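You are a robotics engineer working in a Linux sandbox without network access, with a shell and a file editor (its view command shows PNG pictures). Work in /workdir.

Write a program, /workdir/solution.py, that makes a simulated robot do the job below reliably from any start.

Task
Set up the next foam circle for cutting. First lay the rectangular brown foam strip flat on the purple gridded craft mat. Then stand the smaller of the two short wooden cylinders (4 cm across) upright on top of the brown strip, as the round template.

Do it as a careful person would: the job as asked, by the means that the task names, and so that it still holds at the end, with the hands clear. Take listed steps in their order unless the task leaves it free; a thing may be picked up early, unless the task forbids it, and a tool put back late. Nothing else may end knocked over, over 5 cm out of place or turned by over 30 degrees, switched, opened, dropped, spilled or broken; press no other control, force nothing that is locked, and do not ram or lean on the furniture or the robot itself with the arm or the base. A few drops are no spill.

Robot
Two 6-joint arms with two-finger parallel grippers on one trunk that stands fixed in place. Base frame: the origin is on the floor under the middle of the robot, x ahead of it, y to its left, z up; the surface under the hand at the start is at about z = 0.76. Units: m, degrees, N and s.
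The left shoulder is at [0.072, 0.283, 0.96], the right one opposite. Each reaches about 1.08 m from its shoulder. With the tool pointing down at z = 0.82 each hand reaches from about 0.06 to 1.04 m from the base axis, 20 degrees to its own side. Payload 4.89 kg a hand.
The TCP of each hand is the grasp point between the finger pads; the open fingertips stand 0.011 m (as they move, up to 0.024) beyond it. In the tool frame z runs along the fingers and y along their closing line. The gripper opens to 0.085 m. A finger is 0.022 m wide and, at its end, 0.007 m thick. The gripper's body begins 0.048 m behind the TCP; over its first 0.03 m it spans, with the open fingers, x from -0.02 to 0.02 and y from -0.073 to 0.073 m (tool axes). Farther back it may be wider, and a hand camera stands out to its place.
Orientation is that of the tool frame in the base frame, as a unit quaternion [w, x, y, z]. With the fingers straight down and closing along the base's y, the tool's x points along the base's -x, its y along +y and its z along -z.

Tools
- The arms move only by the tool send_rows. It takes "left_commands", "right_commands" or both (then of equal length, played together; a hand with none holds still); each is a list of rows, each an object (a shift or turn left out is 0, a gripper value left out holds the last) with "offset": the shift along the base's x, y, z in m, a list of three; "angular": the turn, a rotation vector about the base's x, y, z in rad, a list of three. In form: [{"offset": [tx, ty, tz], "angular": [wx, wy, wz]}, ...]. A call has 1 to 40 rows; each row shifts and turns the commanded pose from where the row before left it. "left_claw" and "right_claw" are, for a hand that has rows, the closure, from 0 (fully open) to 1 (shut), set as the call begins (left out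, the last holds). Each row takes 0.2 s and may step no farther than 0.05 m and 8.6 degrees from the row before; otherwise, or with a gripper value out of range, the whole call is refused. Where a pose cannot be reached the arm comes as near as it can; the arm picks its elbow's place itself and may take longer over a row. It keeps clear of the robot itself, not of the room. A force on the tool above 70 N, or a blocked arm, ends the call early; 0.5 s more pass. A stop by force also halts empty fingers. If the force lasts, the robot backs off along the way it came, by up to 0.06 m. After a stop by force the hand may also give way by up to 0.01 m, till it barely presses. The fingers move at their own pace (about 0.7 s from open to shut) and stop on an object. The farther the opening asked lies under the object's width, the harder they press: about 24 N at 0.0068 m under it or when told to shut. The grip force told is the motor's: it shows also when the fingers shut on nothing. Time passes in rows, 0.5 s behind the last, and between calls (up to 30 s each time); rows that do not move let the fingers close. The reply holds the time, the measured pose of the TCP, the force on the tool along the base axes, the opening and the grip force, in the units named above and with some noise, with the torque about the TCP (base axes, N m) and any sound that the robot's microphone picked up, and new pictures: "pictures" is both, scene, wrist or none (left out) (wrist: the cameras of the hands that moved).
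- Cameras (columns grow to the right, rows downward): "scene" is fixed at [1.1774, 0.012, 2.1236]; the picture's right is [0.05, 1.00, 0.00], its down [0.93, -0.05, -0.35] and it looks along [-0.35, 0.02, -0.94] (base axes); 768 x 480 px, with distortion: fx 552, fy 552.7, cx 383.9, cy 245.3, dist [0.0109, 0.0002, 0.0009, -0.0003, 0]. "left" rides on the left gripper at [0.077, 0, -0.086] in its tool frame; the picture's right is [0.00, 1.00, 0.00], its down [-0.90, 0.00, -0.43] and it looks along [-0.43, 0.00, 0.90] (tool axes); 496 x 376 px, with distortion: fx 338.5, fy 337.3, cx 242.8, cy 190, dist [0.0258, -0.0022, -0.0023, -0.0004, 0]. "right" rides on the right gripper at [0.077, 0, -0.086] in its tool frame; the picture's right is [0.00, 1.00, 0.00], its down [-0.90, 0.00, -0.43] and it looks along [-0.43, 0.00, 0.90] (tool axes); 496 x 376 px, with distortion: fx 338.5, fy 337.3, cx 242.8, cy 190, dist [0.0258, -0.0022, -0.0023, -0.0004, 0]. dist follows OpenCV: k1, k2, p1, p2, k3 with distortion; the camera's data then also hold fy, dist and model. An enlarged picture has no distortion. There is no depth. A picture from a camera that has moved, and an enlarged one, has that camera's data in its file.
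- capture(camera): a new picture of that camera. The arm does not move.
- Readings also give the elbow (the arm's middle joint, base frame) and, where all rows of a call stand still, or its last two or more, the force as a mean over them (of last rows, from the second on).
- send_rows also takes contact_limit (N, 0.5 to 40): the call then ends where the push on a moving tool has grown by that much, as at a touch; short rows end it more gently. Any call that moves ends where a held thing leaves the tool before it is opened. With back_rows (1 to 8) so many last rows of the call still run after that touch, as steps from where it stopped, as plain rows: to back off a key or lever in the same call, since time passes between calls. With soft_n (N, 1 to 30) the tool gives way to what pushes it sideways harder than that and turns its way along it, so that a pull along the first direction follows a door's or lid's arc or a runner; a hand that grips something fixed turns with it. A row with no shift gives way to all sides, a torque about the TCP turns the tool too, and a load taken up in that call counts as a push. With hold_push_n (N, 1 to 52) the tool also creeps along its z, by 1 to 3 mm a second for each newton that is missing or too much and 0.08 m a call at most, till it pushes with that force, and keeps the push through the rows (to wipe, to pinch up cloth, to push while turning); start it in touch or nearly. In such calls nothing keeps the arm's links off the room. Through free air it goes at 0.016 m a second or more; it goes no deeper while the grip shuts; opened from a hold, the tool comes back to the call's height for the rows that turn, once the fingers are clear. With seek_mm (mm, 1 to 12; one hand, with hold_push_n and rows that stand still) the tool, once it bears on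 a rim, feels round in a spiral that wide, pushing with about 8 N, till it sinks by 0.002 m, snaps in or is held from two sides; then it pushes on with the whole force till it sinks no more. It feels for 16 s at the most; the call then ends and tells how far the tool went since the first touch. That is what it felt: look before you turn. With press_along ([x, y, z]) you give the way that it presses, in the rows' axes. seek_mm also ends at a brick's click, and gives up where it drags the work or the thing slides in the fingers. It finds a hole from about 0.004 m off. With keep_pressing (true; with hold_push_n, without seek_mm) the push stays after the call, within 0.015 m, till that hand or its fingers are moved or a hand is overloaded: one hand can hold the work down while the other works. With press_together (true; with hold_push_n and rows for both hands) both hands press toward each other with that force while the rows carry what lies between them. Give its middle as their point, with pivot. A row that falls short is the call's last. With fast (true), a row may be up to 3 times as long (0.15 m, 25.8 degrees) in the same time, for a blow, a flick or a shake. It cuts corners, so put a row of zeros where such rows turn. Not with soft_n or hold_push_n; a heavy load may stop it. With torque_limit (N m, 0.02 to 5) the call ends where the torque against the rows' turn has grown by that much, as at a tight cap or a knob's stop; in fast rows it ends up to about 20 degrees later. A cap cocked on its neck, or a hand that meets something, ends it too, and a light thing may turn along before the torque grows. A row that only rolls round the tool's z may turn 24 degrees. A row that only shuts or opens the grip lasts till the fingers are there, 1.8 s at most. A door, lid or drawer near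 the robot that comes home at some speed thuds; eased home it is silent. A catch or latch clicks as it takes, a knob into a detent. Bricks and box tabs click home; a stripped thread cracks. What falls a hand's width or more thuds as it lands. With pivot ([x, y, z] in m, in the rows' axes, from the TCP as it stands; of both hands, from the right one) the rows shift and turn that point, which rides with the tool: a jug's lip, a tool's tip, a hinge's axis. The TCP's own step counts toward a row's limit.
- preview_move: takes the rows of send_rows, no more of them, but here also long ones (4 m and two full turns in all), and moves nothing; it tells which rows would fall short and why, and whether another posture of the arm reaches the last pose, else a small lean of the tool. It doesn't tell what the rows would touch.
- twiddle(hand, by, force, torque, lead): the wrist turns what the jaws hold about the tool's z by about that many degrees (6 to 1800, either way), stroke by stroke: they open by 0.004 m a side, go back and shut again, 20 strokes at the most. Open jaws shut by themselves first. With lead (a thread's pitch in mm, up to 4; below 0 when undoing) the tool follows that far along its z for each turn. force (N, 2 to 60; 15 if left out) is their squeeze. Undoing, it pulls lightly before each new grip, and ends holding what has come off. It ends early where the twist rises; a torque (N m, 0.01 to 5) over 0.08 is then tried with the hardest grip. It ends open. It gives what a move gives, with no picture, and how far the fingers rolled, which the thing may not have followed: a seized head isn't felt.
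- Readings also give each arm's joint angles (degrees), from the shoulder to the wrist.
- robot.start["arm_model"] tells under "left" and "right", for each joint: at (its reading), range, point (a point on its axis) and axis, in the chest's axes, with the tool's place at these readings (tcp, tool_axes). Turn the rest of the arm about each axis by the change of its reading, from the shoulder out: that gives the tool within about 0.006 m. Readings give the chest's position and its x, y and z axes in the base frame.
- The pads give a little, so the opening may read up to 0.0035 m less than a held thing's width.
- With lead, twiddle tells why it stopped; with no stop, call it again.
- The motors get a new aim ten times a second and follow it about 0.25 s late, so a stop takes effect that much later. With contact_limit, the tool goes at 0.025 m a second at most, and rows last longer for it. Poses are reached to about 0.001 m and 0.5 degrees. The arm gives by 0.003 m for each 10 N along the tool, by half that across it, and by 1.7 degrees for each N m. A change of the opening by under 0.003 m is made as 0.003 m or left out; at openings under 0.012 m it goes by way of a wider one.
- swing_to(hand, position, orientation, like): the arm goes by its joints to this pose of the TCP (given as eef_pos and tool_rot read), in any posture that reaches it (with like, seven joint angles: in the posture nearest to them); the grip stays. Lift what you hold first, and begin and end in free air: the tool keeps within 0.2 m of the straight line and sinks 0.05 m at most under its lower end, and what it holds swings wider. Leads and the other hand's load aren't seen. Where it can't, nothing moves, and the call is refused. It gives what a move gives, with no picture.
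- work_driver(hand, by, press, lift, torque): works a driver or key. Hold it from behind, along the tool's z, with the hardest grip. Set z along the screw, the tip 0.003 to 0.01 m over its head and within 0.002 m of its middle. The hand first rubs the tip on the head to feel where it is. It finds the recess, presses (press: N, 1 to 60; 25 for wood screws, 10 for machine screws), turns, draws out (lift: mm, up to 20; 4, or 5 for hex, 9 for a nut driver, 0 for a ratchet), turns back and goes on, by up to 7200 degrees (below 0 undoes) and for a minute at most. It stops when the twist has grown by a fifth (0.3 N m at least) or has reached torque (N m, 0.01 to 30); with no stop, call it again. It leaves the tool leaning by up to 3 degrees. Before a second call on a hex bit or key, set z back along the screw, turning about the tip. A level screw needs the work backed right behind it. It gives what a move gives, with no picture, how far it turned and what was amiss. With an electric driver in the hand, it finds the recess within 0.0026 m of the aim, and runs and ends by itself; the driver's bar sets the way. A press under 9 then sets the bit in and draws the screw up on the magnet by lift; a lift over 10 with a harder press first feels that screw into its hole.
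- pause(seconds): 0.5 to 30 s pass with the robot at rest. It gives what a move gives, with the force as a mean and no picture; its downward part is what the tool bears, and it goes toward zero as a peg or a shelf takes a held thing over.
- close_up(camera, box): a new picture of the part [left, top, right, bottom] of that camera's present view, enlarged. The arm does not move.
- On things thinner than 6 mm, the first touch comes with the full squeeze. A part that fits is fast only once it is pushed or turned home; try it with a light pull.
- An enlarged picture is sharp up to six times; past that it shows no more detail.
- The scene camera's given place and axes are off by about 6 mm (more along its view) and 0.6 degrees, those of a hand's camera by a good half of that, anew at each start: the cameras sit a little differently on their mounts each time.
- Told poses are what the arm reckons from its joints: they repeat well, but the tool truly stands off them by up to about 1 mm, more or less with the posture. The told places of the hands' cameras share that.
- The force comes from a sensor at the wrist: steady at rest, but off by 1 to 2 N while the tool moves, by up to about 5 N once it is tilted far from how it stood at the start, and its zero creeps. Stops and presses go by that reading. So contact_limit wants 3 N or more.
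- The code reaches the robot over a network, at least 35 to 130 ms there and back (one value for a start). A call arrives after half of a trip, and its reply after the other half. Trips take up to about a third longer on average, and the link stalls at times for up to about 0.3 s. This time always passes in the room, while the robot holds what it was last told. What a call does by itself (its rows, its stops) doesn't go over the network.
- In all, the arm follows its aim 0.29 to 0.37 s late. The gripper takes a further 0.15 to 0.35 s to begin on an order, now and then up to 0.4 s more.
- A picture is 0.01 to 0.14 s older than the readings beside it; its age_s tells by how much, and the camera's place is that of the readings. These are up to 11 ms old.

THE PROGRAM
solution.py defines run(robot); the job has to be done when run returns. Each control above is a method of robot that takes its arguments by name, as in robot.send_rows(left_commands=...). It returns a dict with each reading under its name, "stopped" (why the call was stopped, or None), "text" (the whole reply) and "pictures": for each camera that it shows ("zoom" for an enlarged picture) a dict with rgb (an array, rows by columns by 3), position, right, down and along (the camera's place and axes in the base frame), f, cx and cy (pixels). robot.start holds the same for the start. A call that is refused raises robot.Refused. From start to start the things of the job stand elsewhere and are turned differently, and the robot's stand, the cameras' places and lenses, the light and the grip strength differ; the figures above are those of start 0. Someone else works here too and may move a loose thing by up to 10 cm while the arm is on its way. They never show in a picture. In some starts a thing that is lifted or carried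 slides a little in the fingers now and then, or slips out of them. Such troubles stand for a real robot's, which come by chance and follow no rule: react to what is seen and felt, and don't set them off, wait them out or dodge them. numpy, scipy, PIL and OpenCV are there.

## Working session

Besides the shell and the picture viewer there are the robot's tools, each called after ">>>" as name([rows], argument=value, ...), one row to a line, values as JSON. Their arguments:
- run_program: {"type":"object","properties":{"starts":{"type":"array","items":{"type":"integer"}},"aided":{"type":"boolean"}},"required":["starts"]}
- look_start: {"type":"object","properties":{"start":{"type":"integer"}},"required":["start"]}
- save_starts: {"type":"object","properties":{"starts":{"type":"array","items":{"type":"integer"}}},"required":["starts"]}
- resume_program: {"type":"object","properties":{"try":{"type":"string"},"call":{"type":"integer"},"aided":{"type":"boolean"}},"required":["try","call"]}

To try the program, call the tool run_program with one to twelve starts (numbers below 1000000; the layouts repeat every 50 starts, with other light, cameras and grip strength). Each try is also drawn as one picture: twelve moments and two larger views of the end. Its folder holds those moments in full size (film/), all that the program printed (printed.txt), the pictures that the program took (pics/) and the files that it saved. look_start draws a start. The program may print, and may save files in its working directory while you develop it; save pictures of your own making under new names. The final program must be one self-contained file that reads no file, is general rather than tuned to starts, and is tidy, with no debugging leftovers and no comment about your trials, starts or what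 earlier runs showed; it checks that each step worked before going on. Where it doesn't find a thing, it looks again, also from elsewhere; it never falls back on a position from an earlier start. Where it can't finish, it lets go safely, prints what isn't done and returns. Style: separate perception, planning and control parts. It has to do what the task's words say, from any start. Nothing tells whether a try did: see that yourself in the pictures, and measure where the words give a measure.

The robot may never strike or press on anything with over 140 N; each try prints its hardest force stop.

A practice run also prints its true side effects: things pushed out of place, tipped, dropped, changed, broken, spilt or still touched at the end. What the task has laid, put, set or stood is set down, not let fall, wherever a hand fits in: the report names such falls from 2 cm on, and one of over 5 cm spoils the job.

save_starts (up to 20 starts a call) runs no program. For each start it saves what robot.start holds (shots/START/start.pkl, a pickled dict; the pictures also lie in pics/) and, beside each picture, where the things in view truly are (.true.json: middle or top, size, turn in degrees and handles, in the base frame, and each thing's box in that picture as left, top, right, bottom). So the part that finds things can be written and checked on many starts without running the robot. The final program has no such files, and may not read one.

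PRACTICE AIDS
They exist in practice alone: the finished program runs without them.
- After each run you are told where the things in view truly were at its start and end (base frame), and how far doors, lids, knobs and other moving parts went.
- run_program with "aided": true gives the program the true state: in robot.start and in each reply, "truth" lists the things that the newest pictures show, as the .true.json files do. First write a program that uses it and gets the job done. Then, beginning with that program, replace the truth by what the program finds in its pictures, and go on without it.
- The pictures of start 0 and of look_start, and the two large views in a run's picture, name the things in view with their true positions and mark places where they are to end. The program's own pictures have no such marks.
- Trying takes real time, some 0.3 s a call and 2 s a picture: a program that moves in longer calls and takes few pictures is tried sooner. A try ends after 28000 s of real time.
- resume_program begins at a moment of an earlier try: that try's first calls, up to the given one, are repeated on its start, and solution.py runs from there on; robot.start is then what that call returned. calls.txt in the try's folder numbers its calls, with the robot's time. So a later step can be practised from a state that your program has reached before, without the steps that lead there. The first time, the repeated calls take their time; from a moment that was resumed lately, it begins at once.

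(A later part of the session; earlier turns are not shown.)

>>> run_program(starts=[26,28,29,31,32,33,34,35,36,38], aided=false)

```text
start 26: the program ran to its end; ended at 175 s after 110 calls; force stops 0; side effects: none; picture: runs/017_start26/film.png
truly, at the start (base frame, m): foam strip middle [0.444, 0.065, 0.761], turned -40.0 degrees; gridded craft mat middle [0.983, -0.042, 0.765], turned -89.0 degrees; small wooden cake tier middle [0.634, 0.241, 0.77], turned 162.0 degrees; green foam scrap middle [0.76, 0.197, 0.765], turned -90.0 degrees; pink foam scrap middle [0.783, 0.18, 0.765], turned -90.0 degrees; pencil middle [0.864, 0.346, 0.763], turned -1.0 degrees; right mouse button middle [0.876, 0.232, 0.776], turned to -0.0 degrees (shut 0.0, open 1.0); scroll wheel middle [0.873, 0.22, 0.777], turned to 0.0 degrees (shut 0.0, open 360.0); left mouse button middle [0.879, 0.208, 0.776], turned to -0.0 degrees (shut 0.0, open 1.0); index card middle [0.715, 0.66, 0.761], turned -86.0 degrees; foam strip middle [0.729, -0.385, 0.761], turned -91.0 degrees; floss bobbin middle [0.921, 0.373, 0.763], turned -30.0 degrees; computer mouse middle [0.904, 0.223, 0.776], turned -83.0 degrees
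truly, at the end (base frame, m): foam strip middle [0.921, 0.014, 0.767], turned -80.0 degrees; gridded craft mat middle [0.984, -0.042, 0.765], turned -89.0 degrees; small wooden cake tier middle [0.92, 0.014, 0.778], turned 147.0 degrees; punch ram middle [0.74, -0.615, 0.816], slid to 0.0 (shut 0.0, open 0.022); punch lever middle [0.767, -0.615, 0.847], turned to -0.0 degrees (shut 0.0, open 20.0); punch catch drawer middle [0.721, -0.615, 0.769], slid to 0.0 (shut 0.0, open 0.062); index card middle [0.715, 0.66, 0.761], turned -86.0 degrees; circle punch middle [0.755, -0.615, 0.8], turned -90.0 degrees; foam strip middle [0.725, -0.44, 0.761], turned -87.0 degrees; glue dish middle [0.72, -0.745, 0.771], turned -90.0 degrees; foam strip middle [0.729, -0.385, 0.761], turned -91.0 degrees
truly, parts that move: right mouse button turns from 0 (shut) to 1 (open) degrees: -0 at the start, -0 to -0 on the way, -0 at the end; scroll wheel turns from 0 (shut) to 360 (open) degrees: 0 at the start, 0 to 0 on the way, -0 at the end; left mouse button turns from 0 (shut) to 1 (open) degrees: -0 at the start, -0 to -0 on the way, -0 at the end; punch ram slides from 0 (shut) to 22 (open) mm: 0 at the start, 0 to 0 on the way, 0 at the end; punch lever turns from 0 (shut) to 20 (open) degrees: -0 at the start, -0 to -0 on the way, -0 at the end; punch catch drawer slides from 0 (shut) to 62 (open) mm: 0 at the start, 0 to 0 on the way, 0 at the end
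Setback: the thing slipped out of the fingers.
Setback: the thing slipped out of the fingers.
Setback: the thing slipped out of the fingers.
Setback: the hand's camera did not see the thing.
Done: the cylinder stands on the strip, on the mat.

start 28: the program ran to its end; ended at 115 s after 70 calls; force stops 0; side effects: none; picture: runs/017_start28/film.png
truly, at the start (base frame, m): foam strip middle [0.466, -0.067, 0.761], turned -135.0 degrees; gridded craft mat middle [0.933, -0.042, 0.765], turned -89.0 degrees; small wooden cake tier middle [0.44, 0.07, 0.77], turned -51.0 degrees; foam strip middle [0.679, -0.385, 0.761], turned -91.0 degrees; foam strip middle [0.675, -0.44, 0.761], turned -87.0 degrees; green foam scrap middle [0.71, 0.197, 0.765], turned -90.0 degrees; pink foam scrap middle [0.733, 0.18, 0.765], turned -90.0 degrees; scroll wheel middle [0.823, 0.22, 0.777], turned to 0.0 degrees (shut 0.0, open 360.0); right mouse button middle [0.826, 0.232, 0.776], turned to -0.0 degrees (shut 0.0, open 1.0); foam disc middle [0.787, -0.37, 0.765], turned -90.0 degrees; doll plate middle [0.787, -0.37, 0.765], turned -90.0 degrees; left mouse button middle [0.829, 0.208, 0.776], turned to -0.0 degrees (shut 0.0, open 1.0); pencil middle [0.814, 0.346, 0.763], turned -1.0 degrees; computer mouse middle [0.854, 0.223, 0.776], turned -83.0 degrees; floss bobbin middle [0.871, 0.373, 0.763], turned -30.0 degrees; foam disc middle [0.875, -0.37, 0.765], turned -90.0 degrees
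truly, at the end (base frame, m): foam strip middle [0.864, 0.003, 0.767], turned -100.0 degrees; gridded craft mat middle [0.933, -0.042, 0.765], turned -89.0 degrees; small wooden cake tier middle [0.864, 0.003, 0.778], turned -59.0 degrees; punch lever middle [0.717, -0.615, 0.847], turned to -0.0 degrees (shut 0.0, open 20.0); punch ram middle [0.69, -0.615, 0.816], slid to 0.0 (shut 0.0, open 0.022); punch catch drawer middle [0.671, -0.615, 0.769], slid to 0.0 (shut 0.0, open 0.062); circle punch middle [0.705, -0.615, 0.8], turned -90.0 degrees; foam strip middle [0.675, -0.44, 0.761], turned -87.0 degrees; glue dish middle [0.67, -0.745, 0.771], turned -90.0 degrees; foam strip middle [0.679, -0.385, 0.761], turned -91.0 degrees; large wooden cake tier middle [0.785, -0.535, 0.77], turned -90.0 degrees; foam cookie middle [0.79, -0.48, 0.761], turned -90.0 degrees
truly, parts that move: scroll wheel turns from 0 (shut) to 360 (open) degrees: 0 at the start, 0 to 0 on the way, 0 at the end; right mouse button turns from 0 (shut) to 1 (open) degrees: -0 at the start, -0 to -0 on the way, -0 at the end; left mouse button turns from 0 (shut) to 1 (open) degrees: -0 at the start, -0 to -0 on the way, -0 at the end; punch lever turns from 0 (shut) to 20 (open) degrees: -0 at the start, -0 to -0 on the way, -0 at the end; punch ram slides from 0 (shut) to 22 (open) mm: 0 at the start, 0 to 0 on the way, 0 at the end; punch catch drawer slides from 0 (shut) to 62 (open) mm: 0 at the start, 0 to 0 on the way, 0 at the end
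Setback: the thing slipped out of the fingers.
Done: the cylinder stands on the strip, on the mat.

start 29: the program ran to its end; ended at 79 s after 50 calls; force stops 0; side effects: none; picture: runs/017_start29/film.png
truly, at the start (base frame, m): foam strip middle [0.591, -0.247, 0.761], turned -101.0 degrees; gridded craft mat middle [0.983, -0.042, 0.765], turned -89.0 degrees; small wooden cake tier middle [0.435, 0.246, 0.77], turned -89.0 degrees; foam strip middle [0.729, -0.385, 0.761], turned -91.0 degrees; foam strip middle [0.725, -0.44, 0.761], turned -87.0 degrees; green foam scrap middle [0.76, 0.197, 0.765], turned -90.0 degrees; pink foam scrap middle [0.783, 0.18, 0.765], turned -90.0 degrees; foam disc middle [0.837, -0.37, 0.765], turned -90.0 degrees; doll plate middle [0.837, -0.37, 0.765], turned -90.0 degrees; foam cookie middle [0.815, -0.445, 0.761], turned -90.0 degrees; pencil middle [0.864, 0.346, 0.763], turned -1.0 degrees; scroll wheel middle [0.873, 0.22, 0.777], turned to 0.0 degrees (shut 0.0, open 360.0); right mouse button middle [0.876, 0.232, 0.776], turned to -0.0 degrees (shut 0.0, open 1.0); left mouse button middle [0.879, 0.208, 0.776], turned to -0.0 degrees (shut 0.0, open 1.0); foam cookie middle [0.84, -0.48, 0.761], turned -90.0 degrees; foam disc middle [0.925, -0.37, 0.765], turned -90.0 degrees
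truly, at the end (base frame, m): foam strip middle [0.927, 0.007, 0.767], turned 80.0 degrees; gridded craft mat middle [0.984, -0.042, 0.765], turned -89.0 degrees; small wooden cake tier middle [0.928, 0.007, 0.778], turned 176.0 degrees; punch ram middle [0.74, -0.615, 0.816], slid to 0.0 (shut 0.0, open 0.022); punch lever middle [0.767, -0.615, 0.847], turned to -0.0 degrees (shut 0.0, open 20.0); punch catch drawer middle [0.721, -0.615, 0.769], slid to 0.0 (shut 0.0, open 0.062); index card middle [0.715, 0.66, 0.761], turned -86.0 degrees; circle punch middle [0.755, -0.615, 0.8], turned -90.0 degrees; foam strip middle [0.725, -0.44, 0.761], turned -87.0 degrees; glue dish middle [0.72, -0.745, 0.771], turned -90.0 degrees; rubber stamp middle [0.73, 0.8, 0.799], turned -80.0 degrees; foam strip middle [0.729, -0.385, 0.761], turned -91.0 degrees
truly, parts that move: scroll wheel turns from 0 (shut) to 360 (open) degrees: 0 at the start, 0 to 0 on the way, 0 at the end; right mouse button turns from 0 (shut) to 1 (open) degrees: -0 at the start, -0 to -0 on the way, -0 at the end; left mouse button turns from 0 (shut) to 1 (open) degrees: -0 at the start, -0 to -0 on the way, -0 at the end; punch lever turns from 0 (shut) to 20 (open) degrees: -0 at the start, -0 to -0 on the way, -0 at the end; punch ram slides from 0 (shut) to 22 (open) mm: 0 at the start, 0 to 0 on the way, 0 at the end; punch catch drawer slides from 0 (shut) to 62 (open) mm: 0 at the start, 0 to 0 on the way, 0 at the end
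Done: the cylinder stands on the strip, on the mat.

start 31: the program ran to its end; ended at 78 s after 48 calls; force stops 0; side effects: none; picture: runs/017_start31/film.png
truly, at the start (base frame, m): foam strip middle [0.6, -0.27, 0.761], turned -74.0 degrees; gridded craft mat middle [0.983, -0.041, 0.765], turned -89.0 degrees; small wooden cake tier middle [0.549, -0.018, 0.77], turned -49.0 degrees; green foam scrap middle [0.76, 0.197, 0.765], turned -90.0 degrees; pink foam scrap middle [0.783, 0.18, 0.765], turned -90.0 degrees; foam strip middle [0.729, -0.385, 0.761], turned -91.0 degrees; foam strip middle [0.725, -0.44, 0.761], turned -87.0 degrees; scroll wheel middle [0.873, 0.22, 0.777], turned to 0.0 degrees (shut 0.0, open 360.0); left mouse button middle [0.879, 0.208, 0.776], turned to -0.0 degrees (shut 0.0, open 1.0); right mouse button middle [0.876, 0.233, 0.776], turned to -0.0 degrees (shut 0.0, open 1.0); computer mouse middle [0.903, 0.224, 0.776], turned -83.0 degrees; foam disc middle [0.837, -0.37, 0.765], turned -90.0 degrees; doll plate middle [0.837, -0.37, 0.765], turned -90.0 degrees; foam cookie middle [0.815, -0.445, 0.761], turned -90.0 degrees; desk pad calendar middle [0.954, 0.016, 0.762], turned -90.0 degrees; pencil middle [0.863, 0.346, 0.763], turned -1.0 degrees
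truly, at the end (base frame, m): foam strip middle [0.924, 0.01, 0.767], turned 80.0 degrees; gridded craft mat middle [0.984, -0.041, 0.765], turned -89.0 degrees; small wooden cake tier middle [0.924, 0.01, 0.778], turned -54.0 degrees; punch ram middle [0.74, -0.615, 0.816], slid to 0.0 (shut 0.0, open 0.022); punch lever middle [0.767, -0.615, 0.847], turned to -0.0 degrees (shut 0.0, open 20.0); punch catch drawer middle [0.721, -0.615, 0.769], slid to 0.0 (shut 0.0, open 0.062); index card middle [0.715, 0.66, 0.761], turned -86.0 degrees; circle punch middle [0.755, -0.615, 0.8], turned -90.0 degrees; foam strip middle [0.725, -0.44, 0.761], turned -87.0 degrees; glue dish middle [0.72, -0.745, 0.771], turned -90.0 degrees; rubber stamp middle [0.73, 0.8, 0.799], turned -80.0 degrees; foam strip middle [0.729, -0.385, 0.761], turned -91.0 degrees
truly, parts that move: scroll wheel turns from 0 (shut) to 360 (open) degrees: 0 at the start, 0 to 0 on the way, 0 at the end; left mouse button turns from 0 (shut) to 1 (open) degrees: -0 at the start, -0 to -0 on the way, -0 at the end; right mouse button turns from 0 (shut) to 1 (open) degrees: -0 at the start, -0 to -0 on the way, -0 at the end; punch lever turns from 0 (shut) to 20 (open) degrees: -0 at the start, -0 to -0 on the way, -0 at the end; punch ram slides from 0 (shut) to 22 (open) mm: 0 at the start, 0 to 0 on the way, 0 at the end; punch catch drawer slides from 0 (shut) to 62 (open) mm: 0 at the start, 0 to 0 on the way, 0 at the end
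Done: the cylinder stands on the strip, on the mat.

start 32: the program ran to its end; ended at 183 s after 112 calls; force stops 0; side effects: none; picture: runs/017_start32/film.png
truly, at the start (base frame, m): foam strip middle [0.543, 0.062, 0.761], turned -162.0 degrees; gridded craft mat middle [0.983, -0.042, 0.765], turned -89.0 degrees; small wooden cake tier middle [0.422, 0.135, 0.77], turned 174.0 degrees; green foam scrap middle [0.76, 0.197, 0.765], turned -90.0 degrees; pink foam scrap middle [0.783, 0.18, 0.765], turned -90.0 degrees; foam strip middle [0.729, -0.385, 0.761], turned -91.0 degrees; pencil middle [0.864, 0.346, 0.763], turned -1.0 degrees; right mouse button middle [0.876, 0.232, 0.776], turned to -0.0 degrees (shut 0.0, open 1.0); scroll wheel middle [0.873, 0.22, 0.777], turned to 0.0 degrees (shut 0.0, open 360.0); foam strip middle [0.725, -0.44, 0.761], turned -87.0 degrees; left mouse button middle [0.879, 0.208, 0.776], turned to -0.0 degrees (shut 0.0, open 1.0); floss bobbin middle [0.921, 0.373, 0.763], turned -30.0 degrees; index card middle [0.715, 0.66, 0.761], turned -86.0 degrees; computer mouse middle [0.904, 0.223, 0.776], turned -83.0 degrees; foam disc middle [0.837, -0.37, 0.765], turned -90.0 degrees; doll plate middle [0.837, -0.37, 0.765], turned -90.0 degrees
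truly, at the end (base frame, m): foam strip middle [0.921, -0.077, 0.767], turned 91.0 degrees; gridded craft mat middle [0.983, -0.041, 0.765], turned -89.0 degrees; small wooden cake tier middle [0.921, -0.078, 0.778], turned 119.0 degrees; punch ram middle [0.74, -0.615, 0.816], slid to 0.0 (shut 0.0, open 0.022); punch lever middle [0.767, -0.615, 0.847], turned to -0.0 degrees (shut 0.0, open 20.0); punch catch drawer middle [0.721, -0.615, 0.769], slid to 0.0 (shut 0.0, open 0.062); index card middle [0.715, 0.66, 0.761], turned -86.0 degrees; circle punch middle [0.755, -0.615, 0.8], turned -90.0 degrees; foam strip middle [0.725, -0.44, 0.761], turned -87.0 degrees; glue dish middle [0.72, -0.745, 0.771], turned -90.0 degrees; rubber stamp middle [0.73, 0.8, 0.799], turned -80.0 degrees; foam strip middle [0.729, -0.385, 0.761], turned -91.0 degrees
truly, parts that move: right mouse button turns from 0 (shut) to 1 (open) degrees: -0 at the start, -0 to -0 on the way, -0 at the end; scroll wheel turns from 0 (shut) to 360 (open) degrees: 0 at the start, 0 to 0 on the way, 0 at the end; left mouse button turns from 0 (shut) to 1 (open) degrees: -0 at the start, -0 to -0 on the way, -0 at the end; punch ram slides from 0 (shut) to 22 (open) mm: 0 at the start, 0 to 0 on the way, 0 at the end; punch lever turns from 0 (shut) to 20 (open) degrees: -0 at the start, -0 to -0 on the way, -0 at the end; punch catch drawer slides from 0 (shut) to 62 (open) mm: 0 at the start, 0 to 0 on the way, 0 at the end
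Setback: the thing slipped out of the fingers.
Setback: the thing slipped out of the fingers.
Setback: the thing slipped out of the fingers.
Setback: the thing slipped out of the fingers.
Done: the cylinder stands on the strip, on the mat.

start 33: the program ran to its end; ended at 108 s after 64 calls; force stops 0; side effects: none; picture: runs/017_start33/film.png
truly, at the start (base frame, m): foam strip middle [0.505, -0.322, 0.761], turned -8.0 degrees; gridded craft mat middle [0.983, -0.042, 0.765], turned -89.0 degrees; small wooden cake tier middle [0.485, 0.079, 0.77], turned -68.0 degrees; foam strip middle [0.729, -0.385, 0.761], turned -91.0 degrees; foam strip middle [0.725, -0.44, 0.761], turned -87.0 degrees; green foam scrap middle [0.76, 0.197, 0.765], turned -90.0 degrees; pink foam scrap middle [0.783, 0.18, 0.765], turned -90.0 degrees; punch lever middle [0.767, -0.615, 0.847], turned to -0.0 degrees (shut 0.0, open 20.0); punch ram middle [0.74, -0.615, 0.816], slid to 0.0 (shut 0.0, open 0.022); foam cookie middle [0.815, -0.445, 0.761], turned -90.0 degrees; foam disc middle [0.837, -0.37, 0.765], turned -90.0 degrees; doll plate middle [0.837, -0.37, 0.765], turned -90.0 degrees; foam cookie middle [0.84, -0.48, 0.761], turned -90.0 degrees; punch catch drawer middle [0.721, -0.615, 0.769], slid to 0.0 (shut 0.0, open 0.062); circle punch middle [0.755, -0.615, 0.8], turned -90.0 degrees; large wooden cake tier middle [0.835, -0.535, 0.77], turned -90.0 degrees
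truly, at the end (base frame, m): foam strip middle [0.943, 0.037, 0.767], turned 91.0 degrees; gridded craft mat middle [0.984, -0.042, 0.765], turned -89.0 degrees; small wooden cake tier middle [0.94, 0.037, 0.778], turned -88.0 degrees; punch ram middle [0.74, -0.615, 0.816], slid to 0.0 (shut 0.0, open 0.022); punch lever middle [0.767, -0.615, 0.847], turned to -0.0 degrees (shut 0.0, open 20.0); punch catch drawer middle [0.721, -0.615, 0.769], slid to 0.0 (shut 0.0, open 0.062); index card middle [0.715, 0.66, 0.761], turned -86.0 degrees; circle punch middle [0.755, -0.615, 0.8], turned -90.0 degrees; foam strip middle [0.725, -0.44, 0.761], turned -87.0 degrees; glue dish middle [0.72, -0.745, 0.771], turned -90.0 degrees; rubber stamp middle [0.73, 0.8, 0.799], turned -80.0 degrees; foam strip middle [0.729, -0.385, 0.761], turned -91.0 degrees
truly, parts that move: punch lever turns from 0 (shut) to 20 (open) degrees: -0 at the start, -0 to -0 on the way, -0 at the end; punch ram slides from 0 (shut) to 22 (open) mm: 0 at the start, 0 to 0 on the way, 0 at the end; punch catch drawer slides from 0 (shut) to 62 (open) mm: 0 at the start, 0 to 0 on the way, 0 at the end; left mouse button turns from 0 (shut) to 1 (open) degrees: -0 at the start, -0 to -0 on the way, -0 at the end; scroll wheel turns from 0 (shut) to 360 (open) degrees: 0 at the start, 0 to 0 on the way, 0 at the end; right mouse button turns from 0 (shut) to 1 (open) degrees: -0 at the start, -0 to -0 on the way, -0 at the end
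Setback: the thing slipped out of the fingers.
Done: the cylinder stands on the strip, on the mat.

start 34: the program ran to its end; ended at 111 s after 67 calls; force stops 0; side effects: none; picture: runs/017_start34/film.png
truly, at the start (base frame, m): foam strip middle [0.419, -0.039, 0.761], turned -109.0 degrees; gridded craft mat middle [0.983, -0.091, 0.765], turned -89.0 degrees; small wooden cake tier middle [0.561, -0.112, 0.77], turned -38.0 degrees; foam strip middle [0.729, -0.435, 0.761], turned -91.0 degrees; foam strip middle [0.725, -0.49, 0.761], turned -87.0 degrees; foam cookie middle [0.815, -0.495, 0.761], turned -90.0 degrees; foam disc middle [0.837, -0.42, 0.765], turned -90.0 degrees; doll plate middle [0.837, -0.42, 0.765], turned -90.0 degrees; punch ram middle [0.74, -0.665, 0.816], slid to 0.0 (shut 0.0, open 0.022); punch lever middle [0.767, -0.665, 0.847], turned to -0.0 degrees (shut 0.0, open 20.0); green foam scrap middle [0.76, 0.147, 0.765], turned -90.0 degrees; foam cookie middle [0.84, -0.53, 0.761], turned -90.0 degrees; punch catch drawer middle [0.721, -0.665, 0.769], slid to 0.0 (shut 0.0, open 0.062); pink foam scrap middle [0.783, 0.13, 0.765], turned -90.0 degrees; large wooden cake tier middle [0.835, -0.585, 0.77], turned -90.0 degrees; circle punch middle [0.755, -0.665, 0.8], turned -90.0 degrees
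truly, at the end (base frame, m): foam strip middle [0.92, -0.096, 0.767], turned -100.0 degrees; gridded craft mat middle [0.984, -0.091, 0.765], turned -89.0 degrees; small wooden cake tier middle [0.917, -0.095, 0.778], turned -28.0 degrees; punch ram middle [0.74, -0.665, 0.816], slid to 0.0 (shut 0.0, open 0.022); punch lever middle [0.767, -0.665, 0.847], turned to -0.0 degrees (shut 0.0, open 20.0); index card middle [0.715, 0.61, 0.761], turned -86.0 degrees; punch catch drawer middle [0.721, -0.665, 0.769], slid to 0.0 (shut 0.0, open 0.062); foam strip middle [0.725, -0.49, 0.761], turned -87.0 degrees; circle punch middle [0.755, -0.665, 0.8], turned -90.0 degrees; rubber stamp middle [0.73, 0.75, 0.799], turned -80.0 degrees; foam strip middle [0.729, -0.435, 0.761], turned -91.0 degrees; glue dish middle [0.72, -0.795, 0.771], turned -90.0 degrees
truly, parts that move: punch ram slides from 0 (shut) to 22 (open) mm: 0 at the start, 0 to 0 on the way, 0 at the end; punch lever turns from 0 (shut) to 20 (open) degrees: -0 at the start, -0 to -0 on the way, -0 at the end; punch catch drawer slides from 0 (shut) to 62 (open) mm: 0 at the start, 0 to 0 on the way, 0 at the end; left mouse button turns from 0 (shut) to 1 (open) degrees: -0 at the start, -0 to -0 on the way, -0 at the end; scroll wheel turns from 0 (shut) to 360 (open) degrees: 0 at the start, 0 to 0 on the way, 0 at the end; right mouse button turns from 0 (shut) to 1 (open) degrees: -0 at the start, -0 to -0 on the way, -0 at the end
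Setback: the thing slipped out of the fingers.
Done: the cylinder stands on the strip, on the mat.

start 35: the program ran to its end; ended at 79 s after 49 calls; force stops 0; side effects: none; picture: runs/017_start35/film.png
truly, at the start (base frame, m): foam strip middle [0.579, -0.218, 0.761], turned -140.0 degrees; gridded craft mat middle [0.983, -0.092, 0.765], turned -89.0 degrees; small wooden cake tier middle [0.556, 0.192, 0.77], turned 12.0 degrees; foam strip middle [0.729, -0.435, 0.761], turned -91.0 degrees; foam strip middle [0.725, -0.49, 0.761], turned -87.0 degrees; green foam scrap middle [0.76, 0.147, 0.765], turned -90.0 degrees; foam disc middle [0.837, -0.42, 0.765], turned -90.0 degrees; doll plate middle [0.837, -0.42, 0.765], turned -90.0 degrees; pink foam scrap middle [0.783, 0.13, 0.765], turned -90.0 degrees; foam cookie middle [0.815, -0.495, 0.761], turned -90.0 degrees; foam cookie middle [0.84, -0.53, 0.761], turned -90.0 degrees; punch lever middle [0.767, -0.665, 0.847], turned to -0.0 degrees (shut 0.0, open 20.0); punch ram middle [0.74, -0.665, 0.816], slid to 0.0 (shut 0.0, open 0.022); pencil middle [0.864, 0.296, 0.763], turned -1.0 degrees; scroll wheel middle [0.873, 0.17, 0.777], turned to 0.0 degrees (shut 0.0, open 360.0); right mouse button middle [0.876, 0.182, 0.776], turned to -0.0 degrees (shut 0.0, open 1.0)
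truly, at the end (base frame, m): foam strip middle [0.934, -0.016, 0.767], turned -100.0 degrees; gridded craft mat middle [0.983, -0.092, 0.765], turned -89.0 degrees; small wooden cake tier middle [0.934, -0.017, 0.778], turned -17.0 degrees; punch ram middle [0.74, -0.665, 0.816], slid to 0.0 (shut 0.0, open 0.022); punch lever middle [0.767, -0.665, 0.847], turned to -0.0 degrees (shut 0.0, open 20.0); index card middle [0.715, 0.61, 0.761], turned -86.0 degrees; punch catch drawer middle [0.721, -0.665, 0.769], slid to 0.0 (shut 0.0, open 0.062); foam strip middle [0.725, -0.49, 0.761], turned -87.0 degrees; circle punch middle [0.755, -0.665, 0.8], turned -90.0 degrees; rubber stamp middle [0.73, 0.75, 0.799], turned -80.0 degrees; foam strip middle [0.729, -0.435, 0.761], turned -91.0 degrees; glue dish middle [0.72, -0.795, 0.771], turned -90.0 degrees
truly, parts that move: punch lever turns from 0 (shut) to 20 (open) degrees: -0 at the start, -0 to -0 on the way, -0 at the end; punch ram slides from 0 (shut) to 22 (open) mm: 0 at the start, 0 to 0 on the way, 0 at the end; scroll wheel turns from 0 (shut) to 360 (open) degrees: 0 at the start, 0 to 0 on the way, 0 at the end; right mouse button turns from 0 (shut) to 1 (open) degrees: -0 at the start, -0 to -0 on the way, -0 at the end; punch catch drawer slides from 0 (shut) to 62 (open) mm: 0 at the start, 0 to 0 on the way, 0 at the end; left mouse button turns from 0 (shut) to 1 (open) degrees: -0 at the start, -0 to -0 on the way, -0 at the end
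Done: the cylinder stands on the strip, on the mat.

start 36: the program ran to its end; ended at 195 s after 125 calls; force stops 0; side effects: none; picture: runs/017_start36/film.png
truly, at the start (base frame, m): foam strip middle [0.445, -0.163, 0.761], turned 120.0 degrees; gridded craft mat middle [0.984, 0.008, 0.765], turned -89.0 degrees; small wooden cake tier middle [0.548, 0.018, 0.77], turned 66.0 degrees; foam strip middle [0.725, -0.39, 0.761], turned -87.0 degrees; foam strip middle [0.729, -0.335, 0.761], turned -91.0 degrees; punch lever middle [0.767, -0.565, 0.847], turned to -0.0 degrees (shut 0.0, open 20.0); punch ram middle [0.74, -0.565, 0.816], slid to 0.0 (shut 0.0, open 0.022); foam cookie middle [0.815, -0.395, 0.761], turned -90.0 degrees; foam disc middle [0.837, -0.32, 0.765], turned -90.0 degrees; doll plate middle [0.837, -0.32, 0.765], turned -90.0 degrees; foam cookie middle [0.84, -0.43, 0.761], turned -90.0 degrees; circle punch middle [0.755, -0.565, 0.8], turned -90.0 degrees; large wooden cake tier middle [0.835, -0.485, 0.77], turned -90.0 degrees; punch catch drawer middle [0.721, -0.565, 0.769], slid to 0.0 (shut 0.0, open 0.062); green foam scrap middle [0.76, 0.247, 0.765], turned -90.0 degrees; foam disc middle [0.925, -0.32, 0.765], turned -90.0 degrees
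truly, at the end (base frame, m): foam strip middle [0.908, -0.044, 0.767], turned -101.0 degrees; gridded craft mat middle [0.984, 0.009, 0.765], turned -89.0 degrees; small wooden cake tier middle [0.909, -0.044, 0.778], turned 57.0 degrees; punch ram middle [0.74, -0.565, 0.816], slid to 0.0 (shut 0.0, open 0.022); punch lever middle [0.767, -0.565, 0.847], turned to -0.0 degrees (shut 0.0, open 20.0); punch catch drawer middle [0.721, -0.565, 0.769], slid to 0.0 (shut 0.0, open 0.062); glue dish middle [0.72, -0.695, 0.771], turned -90.0 degrees; circle punch middle [0.755, -0.565, 0.8], turned -90.0 degrees; index card middle [0.715, 0.71, 0.761], turned -86.0 degrees; foam strip middle [0.725, -0.39, 0.761], turned -87.0 degrees
truly, parts that move: punch lever turns from 0 (shut) to 20 (open) degrees: -0 at the start, -0 to -0 on the way, -0 at the end; punch ram slides from 0 (shut) to 22 (open) mm: 0 at the start, 0 to 0 on the way, 0 at the end; punch catch drawer slides from 0 (shut) to 62 (open) mm: 0 at the start, 0 to 0 on the way, 0 at the end; left mouse button turns from 0 (shut) to 1 (open) degrees: -0 at the start, -0 to -0 on the way, -0 at the end; scroll wheel turns from 0 (shut) to 360 (open) degrees: 0 at the start, 0 to 0 on the way, -0 at the end; right mouse button turns from 0 (shut) to 1 (open) degrees: -0 at the start, -0 to -0 on the way, -0 at the end
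Setback: the thing slipped out of the fingers.
Setback: the thing slipped out of the fingers.
Setback: the fingers did not close on the thing.
Setback: the thing slipped out of the fingers.
Done: the cylinder stands on the strip, on the mat.

start 38: the program ran to its end; ended at 107 s after 65 calls; force stops 0; side effects: none; picture: runs/017_start38/film.png
truly, at the start (base frame, m): foam strip middle [0.475, 0.082, 0.761], turned 44.0 degrees; gridded craft mat middle [0.983, -0.042, 0.765], turned -89.0 degrees; small wooden cake tier middle [0.582, 0.29, 0.77], turned -76.0 degrees; green foam scrap middle [0.76, 0.197, 0.765], turned -90.0 degrees; pencil middle [0.864, 0.346, 0.763], turned -1.0 degrees; pink foam scrap middle [0.783, 0.18, 0.765], turned -90.0 degrees; right mouse button middle [0.876, 0.232, 0.776], turned to -0.0 degrees (shut 0.0, open 1.0); scroll wheel middle [0.873, 0.22, 0.777], turned to 0.0 degrees (shut 0.0, open 360.0); left mouse button middle [0.879, 0.208, 0.776], turned to -0.0 degrees (shut 0.0, open 1.0); floss bobbin middle [0.921, 0.373, 0.763], turned -30.0 degrees; computer mouse middle [0.904, 0.223, 0.776], turned -83.0 degrees; index card middle [0.715, 0.66, 0.761], turned -86.0 degrees; foam strip middle [0.729, -0.385, 0.761], turned -91.0 degrees; embroidery hoop middle [0.96, 0.563, 0.769], turned -70.0 degrees; foam strip middle [0.725, -0.44, 0.761], turned -87.0 degrees; embroidery cloth middle [0.967, 0.564, 0.762], its own corners [[0.84, 0.69, 0.761], [0.903, 0.37, 0.766], [1.166, 0.515, 0.761], [1.03, 0.734, 0.761]], 100% lying open
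truly, at the end (base frame, m): foam strip middle [0.927, 0.013, 0.767], turned -80.0 degrees; gridded craft mat middle [0.984, -0.042, 0.765], turned -89.0 degrees; small wooden cake tier middle [0.927, 0.012, 0.778], turned -113.0 degrees; punch ram middle [0.74, -0.615, 0.816], slid to 0.0 (shut 0.0, open 0.022); punch lever middle [0.767, -0.615, 0.847], turned to -0.0 degrees (shut 0.0, open 20.0); punch catch drawer middle [0.721, -0.615, 0.769], slid to 0.0 (shut 0.0, open 0.062); index card middle [0.715, 0.66, 0.761], turned -86.0 degrees; circle punch middle [0.755, -0.615, 0.8], turned -90.0 degrees; foam strip middle [0.725, -0.44, 0.761], turned -87.0 degrees; glue dish middle [0.72, -0.745, 0.771], turned -90.0 degrees; rubber stamp middle [0.73, 0.8, 0.799], turned -80.0 degrees; foam strip middle [0.729, -0.385, 0.761], turned -91.0 degrees
truly, parts that move: right mouse button turns from 0 (shut) to 1 (open) degrees: -0 at the start, -0 to -0 on the way, -0 at the end; scroll wheel turns from 0 (shut) to 360 (open) degrees: 0 at the start, 0 to 0 on the way, 0 at the end; left mouse button turns from 0 (shut) to 1 (open) degrees: -0 at the start, -0 to -0 on the way, -0 at the end; punch ram slides from 0 (shut) to 22 (open) mm: 0 at the start, 0 to 0 on the way, 0 at the end; punch lever turns from 0 (shut) to 20 (open) degrees: -0 at the start, -0 to -0 on the way, -0 at the end; punch catch drawer slides from 0 (shut) to 62 (open) mm: 0 at the start, 0 to 0 on the way, 0 at the end
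Setback: the thing slipped out of the fingers.
Done: the cylinder stands on the strip, on the mat.
```

```bash
cd /workdir; for s in 26 32 36; do echo "=== $s"; grep -B7 -A1 "^## Setback" runs/017_start$s/log.txt | cut -c1-170; done
```

```text
=== 26
10 send left t=16.2 n=1 [0.444, 0.0646, 0.8153] F[-0.3, -0.4, -1.8] op=0.0562 g=0.0 J[42, 27, 0, 116, 141, 122, -87] 
11 send left t=17.1 n=1 [0.4441, 0.0648, 0.8139] F[-0.1, -0.1, -2.1] op=0.0562 g=0.2 J[42, 27, 0, 116, 142, 122, -87] 
12 send left t=20.7 n=17 [0.4439, 0.0648, 0.7828] F[0.1, 0.1, -0.5] op=0.0562 g=0.2 J[42, 31, 0, 116, 146, 122, -86] stopped in row 15 (left hand): the force on the tool 
13 send left t=21.6 n=1 [0.4442, 0.0649, 0.7847] F[-0.1, 0.1, -1.1] op=0.0562 g=0.0 J[42, 31, 0, 116, 145, 122, -86] 
14 send left t=23.8 n=3 [0.4441, 0.0649, 0.7849] F[0.2, 0.0, -1.3] op=0.0422 g=12.8 J[42, 31, 0, 116, 145, 122, -86] 
15 send left t=25.5 n=5 [0.4447, 0.0656, 0.8195] F[-0.3, -0.3, -2.6] op=0.0422 g=12.8 J[42, 27, 0, 116, 140, 122, -86] 
16 send left t=28.2 n=19 [0.7119, 0.0266, 0.8197] F[0.2, -0.2, -2.7] op=0.0389 g=0.1 J[29, 46, 0, 86, 151, 116, -128] stopped in row 12 (left hand): the held thing left t
## Setback: the thing slipped out of the fingers.
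17 send left t=29.9 n=3 [0.7117, 0.0266, 0.8197] F[0.0, 0.0, -2.8] op=0.0607 g=0.0 J[29, 46, 0, 86, 151, 116, -128] 
--
26 capt left t=None
27 send left t=45.0 n=1 [0.6524, 0.0431, 0.8146] F[-0.6, -0.2, -2.3] op=0.0555 g=0.1 J[30, 41, 0, 97, 156, 117, -125] 
28 send left t=48.5 n=17 [0.6528, 0.0428, 0.7828] F[0.3, -0.3, -1.2] op=0.0555 g=0.0 J[31, 44, 0, 97, 159, 117, -125] stopped in row 15 (left hand): the force on the tool
29 send left t=49.4 n=1 [0.6528, 0.0428, 0.7851] F[0.2, 0.0, -2.2] op=0.0555 g=0.0 J[31, 44, 0, 97, 159, 117, -125] 
30 send left t=51.0 n=3 [0.6528, 0.0427, 0.7852] F[-0.2, 0.4, -2.1] op=0.0422 g=11.9 J[31, 44, 0, 97, 159, 117, -125] 
31 send left t=52.7 n=5 [0.6527, 0.0429, 0.8192] F[0.4, -0.5, -2.1] op=0.0422 g=12.5 J[31, 41, 0, 97, 155, 117, -125] 
32 send left t=54.5 n=11 [0.7737, 0.0219, 0.8186] F[-0.1, -0.1, -3.2] op=0.0389 g=0.1 J[26, 51, 0, 78, 152, 113, -138] stopped in row 6 (left hand): the held thing left t
## Setback: the thing slipped out of the fingers.
33 send left t=56.2 n=3 [0.7732, 0.0224, 0.8187] F[0.3, 0.1, -2.7] op=0.0607 g=0.0 J[26, 51, 0, 78, 152, 113, -138] 
--
42 capt left t=None
43 send left t=72.0 n=1 [0.7177, 0.0331, 0.8141] F[0.2, 0.5, -2.1] op=0.0555 g=0.2 J[28, 46, 0, 86, 152, 116, -129] 
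44 send left t=75.4 n=17 [0.7178, 0.0329, 0.7839] F[-0.5, -0.1, -2.0] op=0.0555 g=0.1 J[28, 49, 0, 86, 156, 116, -129] stopped in row 14 (left hand): the force on the too
45 send left t=76.2 n=1 [0.7175, 0.033, 0.7858] F[-0.3, 0.1, -2.6] op=0.0555 g=0.1 J[28, 49, 0, 86, 155, 116, -129] 
46 send left t=77.9 n=3 [0.7175, 0.033, 0.7859] F[-0.2, -0.1, -2.1] op=0.0422 g=11.7 J[28, 49, 0, 86, 155, 116, -129] 
47 send left t=79.5 n=5 [0.7176, 0.0331, 0.8192] F[0.1, 0.2, -2.7] op=0.0422 g=12.8 J[28, 46, 0, 86, 151, 116, -129] 
48 send left t=81.6 n=8 [0.8703, 0.0053, 0.8198] F[0.5, -0.3, -2.7] op=0.0389 g=0.0 J[24, 61, 0, 58, 145, 108, -148] stopped in row 7 (left hand): the held thing left the
## Setback: the thing slipped out of the fingers.
49 send left t=83.4 n=3 [0.8702, 0.0055, 0.8198] F[0.3, -0.5, -3.2] op=0.0607 g=0.0 J[24, 61, 0, 58, 145, 108, -148] 
--
75 send left t=128.9 n=21 [0.637, 0.2389, 0.9249] F[-0.7, 0.2, -2.5] op=0.0607 g=0.1 J[13, 19, 0, 116, 159, 111, -142] 
76 capt left t=None
77 prev left t=None every row is in reach
78 send left t=130.4 n=3 [0.6317, 0.2395, 0.8192] F[-0.4, -0.1, -2.6] op=0.0607 g=0.0 J[13, 31, 0, 119, 175, 111, -142] 
79 capt left t=None
80 send left t=132.0 n=3 [0.6326, 0.2404, 0.9236] F[0.2, 0.2, -2.7] op=0.0607 g=0.1 J[13, 18, 0, 116, 159, 111, -142] 
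81 capt left t=None
## Setback: the hand's camera did not see the thing.
82 send left t=137.0 n=21 [0.4893, 0.5797, 1.0628] F[-0.3, -0.7, -0.9] op=0.0607 g=0.0 J[-38, -6, 0, 108, 101, 90, -38] 
=== 32
9 capt left t=None
10 send left t=13.1 n=1 [0.5441, 0.0593, 0.8152] F[-1.7, -0.5, 4.1] op=0.0563 g=0.0 J[32, 42, 0, 82, 98, 110, -35] 
11 send left t=17.1 n=18 [0.544, 0.0588, 0.7826] F[-2.0, -0.4, 4.7] op=0.0563 g=0.0 J[32, 44, 0, 82, 101, 110, -35] stopped in row 16 (left hand): the force on the tool c
12 send left t=18.0 n=1 [0.544, 0.0589, 0.7844] F[-1.6, -0.5, 3.5] op=0.0563 g=0.0 J[32, 44, 0, 82, 100, 110, -35] 
13 send left t=20.5 n=3 [0.5439, 0.0588, 0.7846] F[-1.9, -0.6, 3.8] op=0.042 g=7.9 J[32, 44, 0, 82, 100, 110, -35] 
14 send left t=22.2 n=5 [0.5442, 0.0589, 0.8195] F[-1.9, -0.4, 3.3] op=0.042 g=7.7 J[32, 41, 0, 81, 97, 110, -35] 
15 send left t=24.4 n=16 [0.6799, 0.0423, 0.8201] F[-1.4, -0.3, 4.4] op=0.0387 g=0.1 J[31, 49, 0, 72, 113, 121, -74] stopped in row 6 (left hand): the held thing left the
## Setback: the thing slipped out of the fingers.
16 send left t=26.2 n=3 [0.6798, 0.0423, 0.82] F[-1.4, -0.1, 4.3] op=0.0596 g=0.1 J[31, 49, 0, 72, 113, 121, -74] 
--
24 send left t=38.1 n=3 [0.6236, 0.0428, 0.8193] F[-1.4, -0.3, 4.3] op=0.0557 g=0.1 J[32, 47, 0, 73, 101, 116, -54] 
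25 capt left t=None
26 send left t=39.4 n=1 [0.6233, 0.0497, 0.815] F[-1.2, -0.5, 4.5] op=0.0557 g=0.1 J[31, 47, 0, 74, 102, 116, -54] 
27 send left t=43.1 n=18 [0.6233, 0.0495, 0.7824] F[-1.3, -0.5, 5.1] op=0.0557 g=0.3 J[31, 49, 0, 75, 106, 116, -54] stopped in row 16 (left hand): the force on the tool 
28 send left t=44.1 n=1 [0.6232, 0.0497, 0.7845] F[-1.4, -0.5, 4.2] op=0.0557 g=0.1 J[31, 49, 0, 75, 106, 116, -54] 
29 send left t=45.9 n=3 [0.623, 0.0495, 0.7848] F[-1.9, -0.7, 5.1] op=0.042 g=6.9 J[31, 49, 0, 75, 106, 117, -53] 
30 send left t=47.4 n=5 [0.6232, 0.0496, 0.8187] F[-1.5, -0.6, 4.2] op=0.0387 g=0.2 J[31, 46, 0, 74, 102, 116, -54] stopped in row 5 (left hand): the held thing left the 
## Setback: the thing slipped out of the fingers.
31 send left t=49.2 n=3 [0.6232, 0.0496, 0.8189] F[-1.3, -0.4, 4.0] op=0.0596 g=0.0 J[31, 46, 0, 74, 102, 116, -54] 
--
40 capt left t=None
41 send left t=62.0 n=1 [0.6212, 0.0493, 0.8138] F[-1.7, -0.2, 4.4] op=0.0557 g=0.0 J[31, 47, 0, 74, 102, 116, -53] 
42 send left t=65.6 n=17 [0.6212, 0.0491, 0.7824] F[-1.8, 0.1, 5.4] op=0.0561 g=0.1 J[31, 49, 0, 75, 105, 116, -53] stopped in row 15 (left hand): the force on the tool c
43 send left t=66.6 n=1 [0.6211, 0.0492, 0.7844] F[-1.9, -0.3, 4.5] op=0.0557 g=0.1 J[31, 49, 0, 75, 105, 116, -53] 
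44 send left t=68.5 n=3 [0.6211, 0.0491, 0.7847] F[-1.6, -0.3, 4.2] op=0.042 g=8.0 J[31, 49, 0, 75, 106, 116, -53] 
45 send left t=70.3 n=5 [0.621, 0.0493, 0.8193] F[-1.8, 0.1, 3.8] op=0.042 g=8.1 J[31, 46, 0, 74, 102, 116, -53] 
46 send left t=73.0 n=13 [0.8534, 0.0225, 0.8195] F[-0.1, 0.1, 3.2] op=0.0387 g=0.2 J[25, 60, 0, 57, 137, 115, -131] stopped in row 11 (left hand): the held thing left th
## Setback: the thing slipped out of the fingers.
47 send left t=74.8 n=3 [0.8535, 0.0226, 0.8192] F[-0.5, 0.2, 3.2] op=0.0607 g=0.0 J[25, 60, 0, 57, 137, 115, -131] 
--
56 capt left t=None
57 send left t=90.1 n=1 [0.8012, 0.0306, 0.8137] F[-0.7, 0.2, 4.5] op=0.0568 g=0.0 J[27, 58, 0, 60, 126, 121, -107] 
58 send left t=93.5 n=17 [0.8012, 0.0305, 0.7863] F[-0.5, 0.5, 5.4] op=0.0568 g=0.1 J[27, 60, 0, 60, 129, 121, -107] stopped in row 14 (left hand): the force on the tool 
59 send left t=94.5 n=1 [0.801, 0.0306, 0.7887] F[-0.5, 0.4, 4.2] op=0.0568 g=0.1 J[27, 60, 0, 60, 129, 120, -107] 
60 send left t=96.2 n=3 [0.801, 0.0306, 0.7887] F[-0.8, 0.7, 4.1] op=0.042 g=10.0 J[27, 60, 0, 60, 129, 121, -107] 
61 send left t=97.8 n=4 [0.801, 0.0306, 0.8193] F[-0.5, 0.2, 3.7] op=0.042 g=10.5 J[27, 58, 0, 60, 126, 121, -107] 
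62 send left t=100.1 n=6 [0.9216, 0.0141, 0.8196] F[0.6, 0.4, 2.2] op=0.0387 g=0.2 J[21, 67, 0, 46, 141, 106, -153] stopped in row 6 (left hand): the held thing left the 
## Setback: the thing slipped out of the fingers.
63 send left t=101.9 n=3 [0.9216, 0.0141, 0.8196] F[0.7, 0.5, 2.2] op=0.0601 g=0.1 J[21, 67, 0, 46, 141, 106, -153] 
=== 36
10 send right t=12.9 n=1 [0.4481, -0.1609, 0.8149] F[0.5, 2.1, -1.5] op=0.0561 g=0.0 J[20, 28, 0, 104, 100, 96, -9] 
11 send right t=13.7 n=1 [0.4479, -0.1615, 0.815] F[0.3, 2.2, -0.8] op=0.0561 g=0.1 J[20, 28, 0, 103, 100, 96, -8] 
12 send right t=17.4 n=18 [0.4479, -0.1614, 0.7825] F[0.2, 2.4, 0.2] op=0.0565 g=0.1 J[20, 31, 0, 105, 105, 95, -9] stopped in row 16 (right hand): the force on the tool 
13 send right t=18.2 n=1 [0.448, -0.1614, 0.7845] F[0.3, 2.0, -1.2] op=0.0565 g=0.0 J[20, 31, 0, 105, 104, 95, -9] 
14 send right t=19.9 n=3 [0.448, -0.1615, 0.7847] F[0.0, 1.8, -1.0] op=0.042 g=9.8 J[20, 31, 0, 105, 104, 95, -9] 
15 send right t=21.5 n=5 [0.4474, -0.1615, 0.8192] F[0.3, 2.3, -1.8] op=0.042 g=9.4 J[20, 28, 0, 104, 100, 95, -9] 
16 send right t=23.7 n=21 [0.6041, -0.082, 0.8189] F[0.6, 2.4, -1.1] op=0.038 g=0.1 J[29, 44, 0, 78, 101, 115, -47] stopped in row 8 (right hand): the held thing left the
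## Setback: the thing slipped out of the fingers.
17 send right t=25.5 n=3 [0.6039, -0.0821, 0.819] F[1.1, 1.6, -0.9] op=0.0601 g=0.1 J[29, 44, 0, 78, 101, 115, -47] 
--
26 capt right t=None
27 send right t=37.8 n=1 [0.5736, -0.0965, 0.8155] F[0.6, 2.3, -1.4] op=0.0556 g=0.1 J[26, 43, 0, 79, 94, 107, -28] 
28 send right t=41.5 n=18 [0.5735, -0.0965, 0.7826] F[0.7, 1.9, -0.3] op=0.0556 g=0.1 J[26, 45, 0, 80, 97, 106, -29] stopped in row 16 (right hand): the force on the tool
29 send right t=42.3 n=1 [0.5738, -0.0965, 0.7845] F[0.8, 1.8, -2.0] op=0.0561 g=0.0 J[26, 45, 0, 80, 97, 106, -29] 
30 send right t=44.1 n=3 [0.5738, -0.0965, 0.7847] F[0.8, 2.1, -1.4] op=0.042 g=9.4 J[26, 45, 0, 80, 97, 106, -29] 
31 send right t=45.8 n=5 [0.5736, -0.0963, 0.8194] F[0.6, 2.6, -1.8] op=0.042 g=9.2 J[26, 42, 0, 79, 93, 106, -29] 
32 send right t=48.0 n=17 [0.7429, -0.0148, 0.8193] F[0.7, 0.7, -0.2] op=0.0376 g=0.1 J[30, 55, 0, 62, 117, 122, -89] stopped in row 9 (right hand): the held thing left t
## Setback: the thing slipped out of the fingers.
33 send right t=49.8 n=3 [0.7427, -0.0147, 0.8191] F[0.9, 0.2, -0.4] op=0.0605 g=0.0 J[30, 55, 0, 63, 117, 122, -89] 
--
41 send right t=63.0 n=3 [0.7082, -0.0245, 0.8199] F[0.1, 0.8, -0.2] op=0.0565 g=0.1 J[31, 49, 0, 76, 130, 122, -100] 
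42 capt right t=None
43 send right t=64.3 n=1 [0.7137, -0.0301, 0.8146] F[0.6, 0.8, 0.0] op=0.0565 g=0.0 J[30, 49, 0, 76, 131, 122, -100] 
44 send right t=67.5 n=17 [0.7134, -0.03, 0.786] F[0.3, 0.6, 0.6] op=0.0565 g=0.0 J[30, 52, 0, 76, 134, 122, -100] stopped in row 13 (right hand): the force on the tool c
45 send right t=68.3 n=1 [0.7135, -0.0303, 0.7883] F[0.7, 0.1, -0.2] op=0.0565 g=0.2 J[30, 52, 0, 76, 133, 122, -100] 
46 send right t=70.0 n=3 [0.7135, -0.0303, 0.7883] F[0.8, -0.1, 0.0] op=0.0384 g=0.0 J[30, 52, 0, 76, 133, 122, -100] 
47 send right t=71.6 n=3 [0.7135, -0.0303, 0.7883] F[0.7, 0.3, -0.4] op=0.0605 g=0.0 J[30, 52, 0, 76, 133, 122, -100] 
## Setback: the fingers did not close on the thing.
48 send right t=73.2 n=5 [0.7133, -0.0303, 0.9244] F[1.0, 0.7, -0.9] op=0.0605 g=0.0 J[30, 42, 0, 72, 119, 122, -100] 
--
68 capt right t=None
69 send right t=106.8 n=1 [0.683, -0.0349, 0.8143] F[0.9, 1.2, -0.1] op=0.0565 g=0.0 J[31, 46, 0, 83, 135, 122, -102] 
70 send right t=110.2 n=17 [0.6832, -0.0344, 0.7823] F[0.1, 0.9, 0.7] op=0.0565 g=0.0 J[31, 49, 0, 83, 138, 122, -101] stopped in row 15 (right hand): the force on the to
71 send right t=111.1 n=1 [0.683, -0.0345, 0.7844] F[1.1, 0.7, -0.7] op=0.0565 g=0.1 J[31, 49, 0, 83, 138, 122, -101] 
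72 send right t=112.9 n=3 [0.6829, -0.0345, 0.7846] F[0.4, 0.7, -0.6] op=0.042 g=9.2 J[31, 49, 0, 83, 138, 122, -101] 
73 send right t=114.5 n=5 [0.6829, -0.0347, 0.8196] F[-0.1, 0.4, -0.3] op=0.042 g=10.0 J[31, 46, 0, 83, 134, 122, -101] 
74 send right t=117.4 n=11 [0.9061, 0.0619, 0.8194] F[-0.8, -1.1, 0.5] op=0.0376 g=0.0 J[25, 70, 0, 40, 139, 104, -157] stopped in row 11 (right hand): the held thing lef
## Setback: the thing slipped out of the fingers.
75 send right t=119.0 n=3 [0.9062, 0.0618, 0.8192] F[-0.8, -0.7, 0.6] op=0.0609 g=0.0 J[25, 70, 0, 40, 139, 104, -157] 
```

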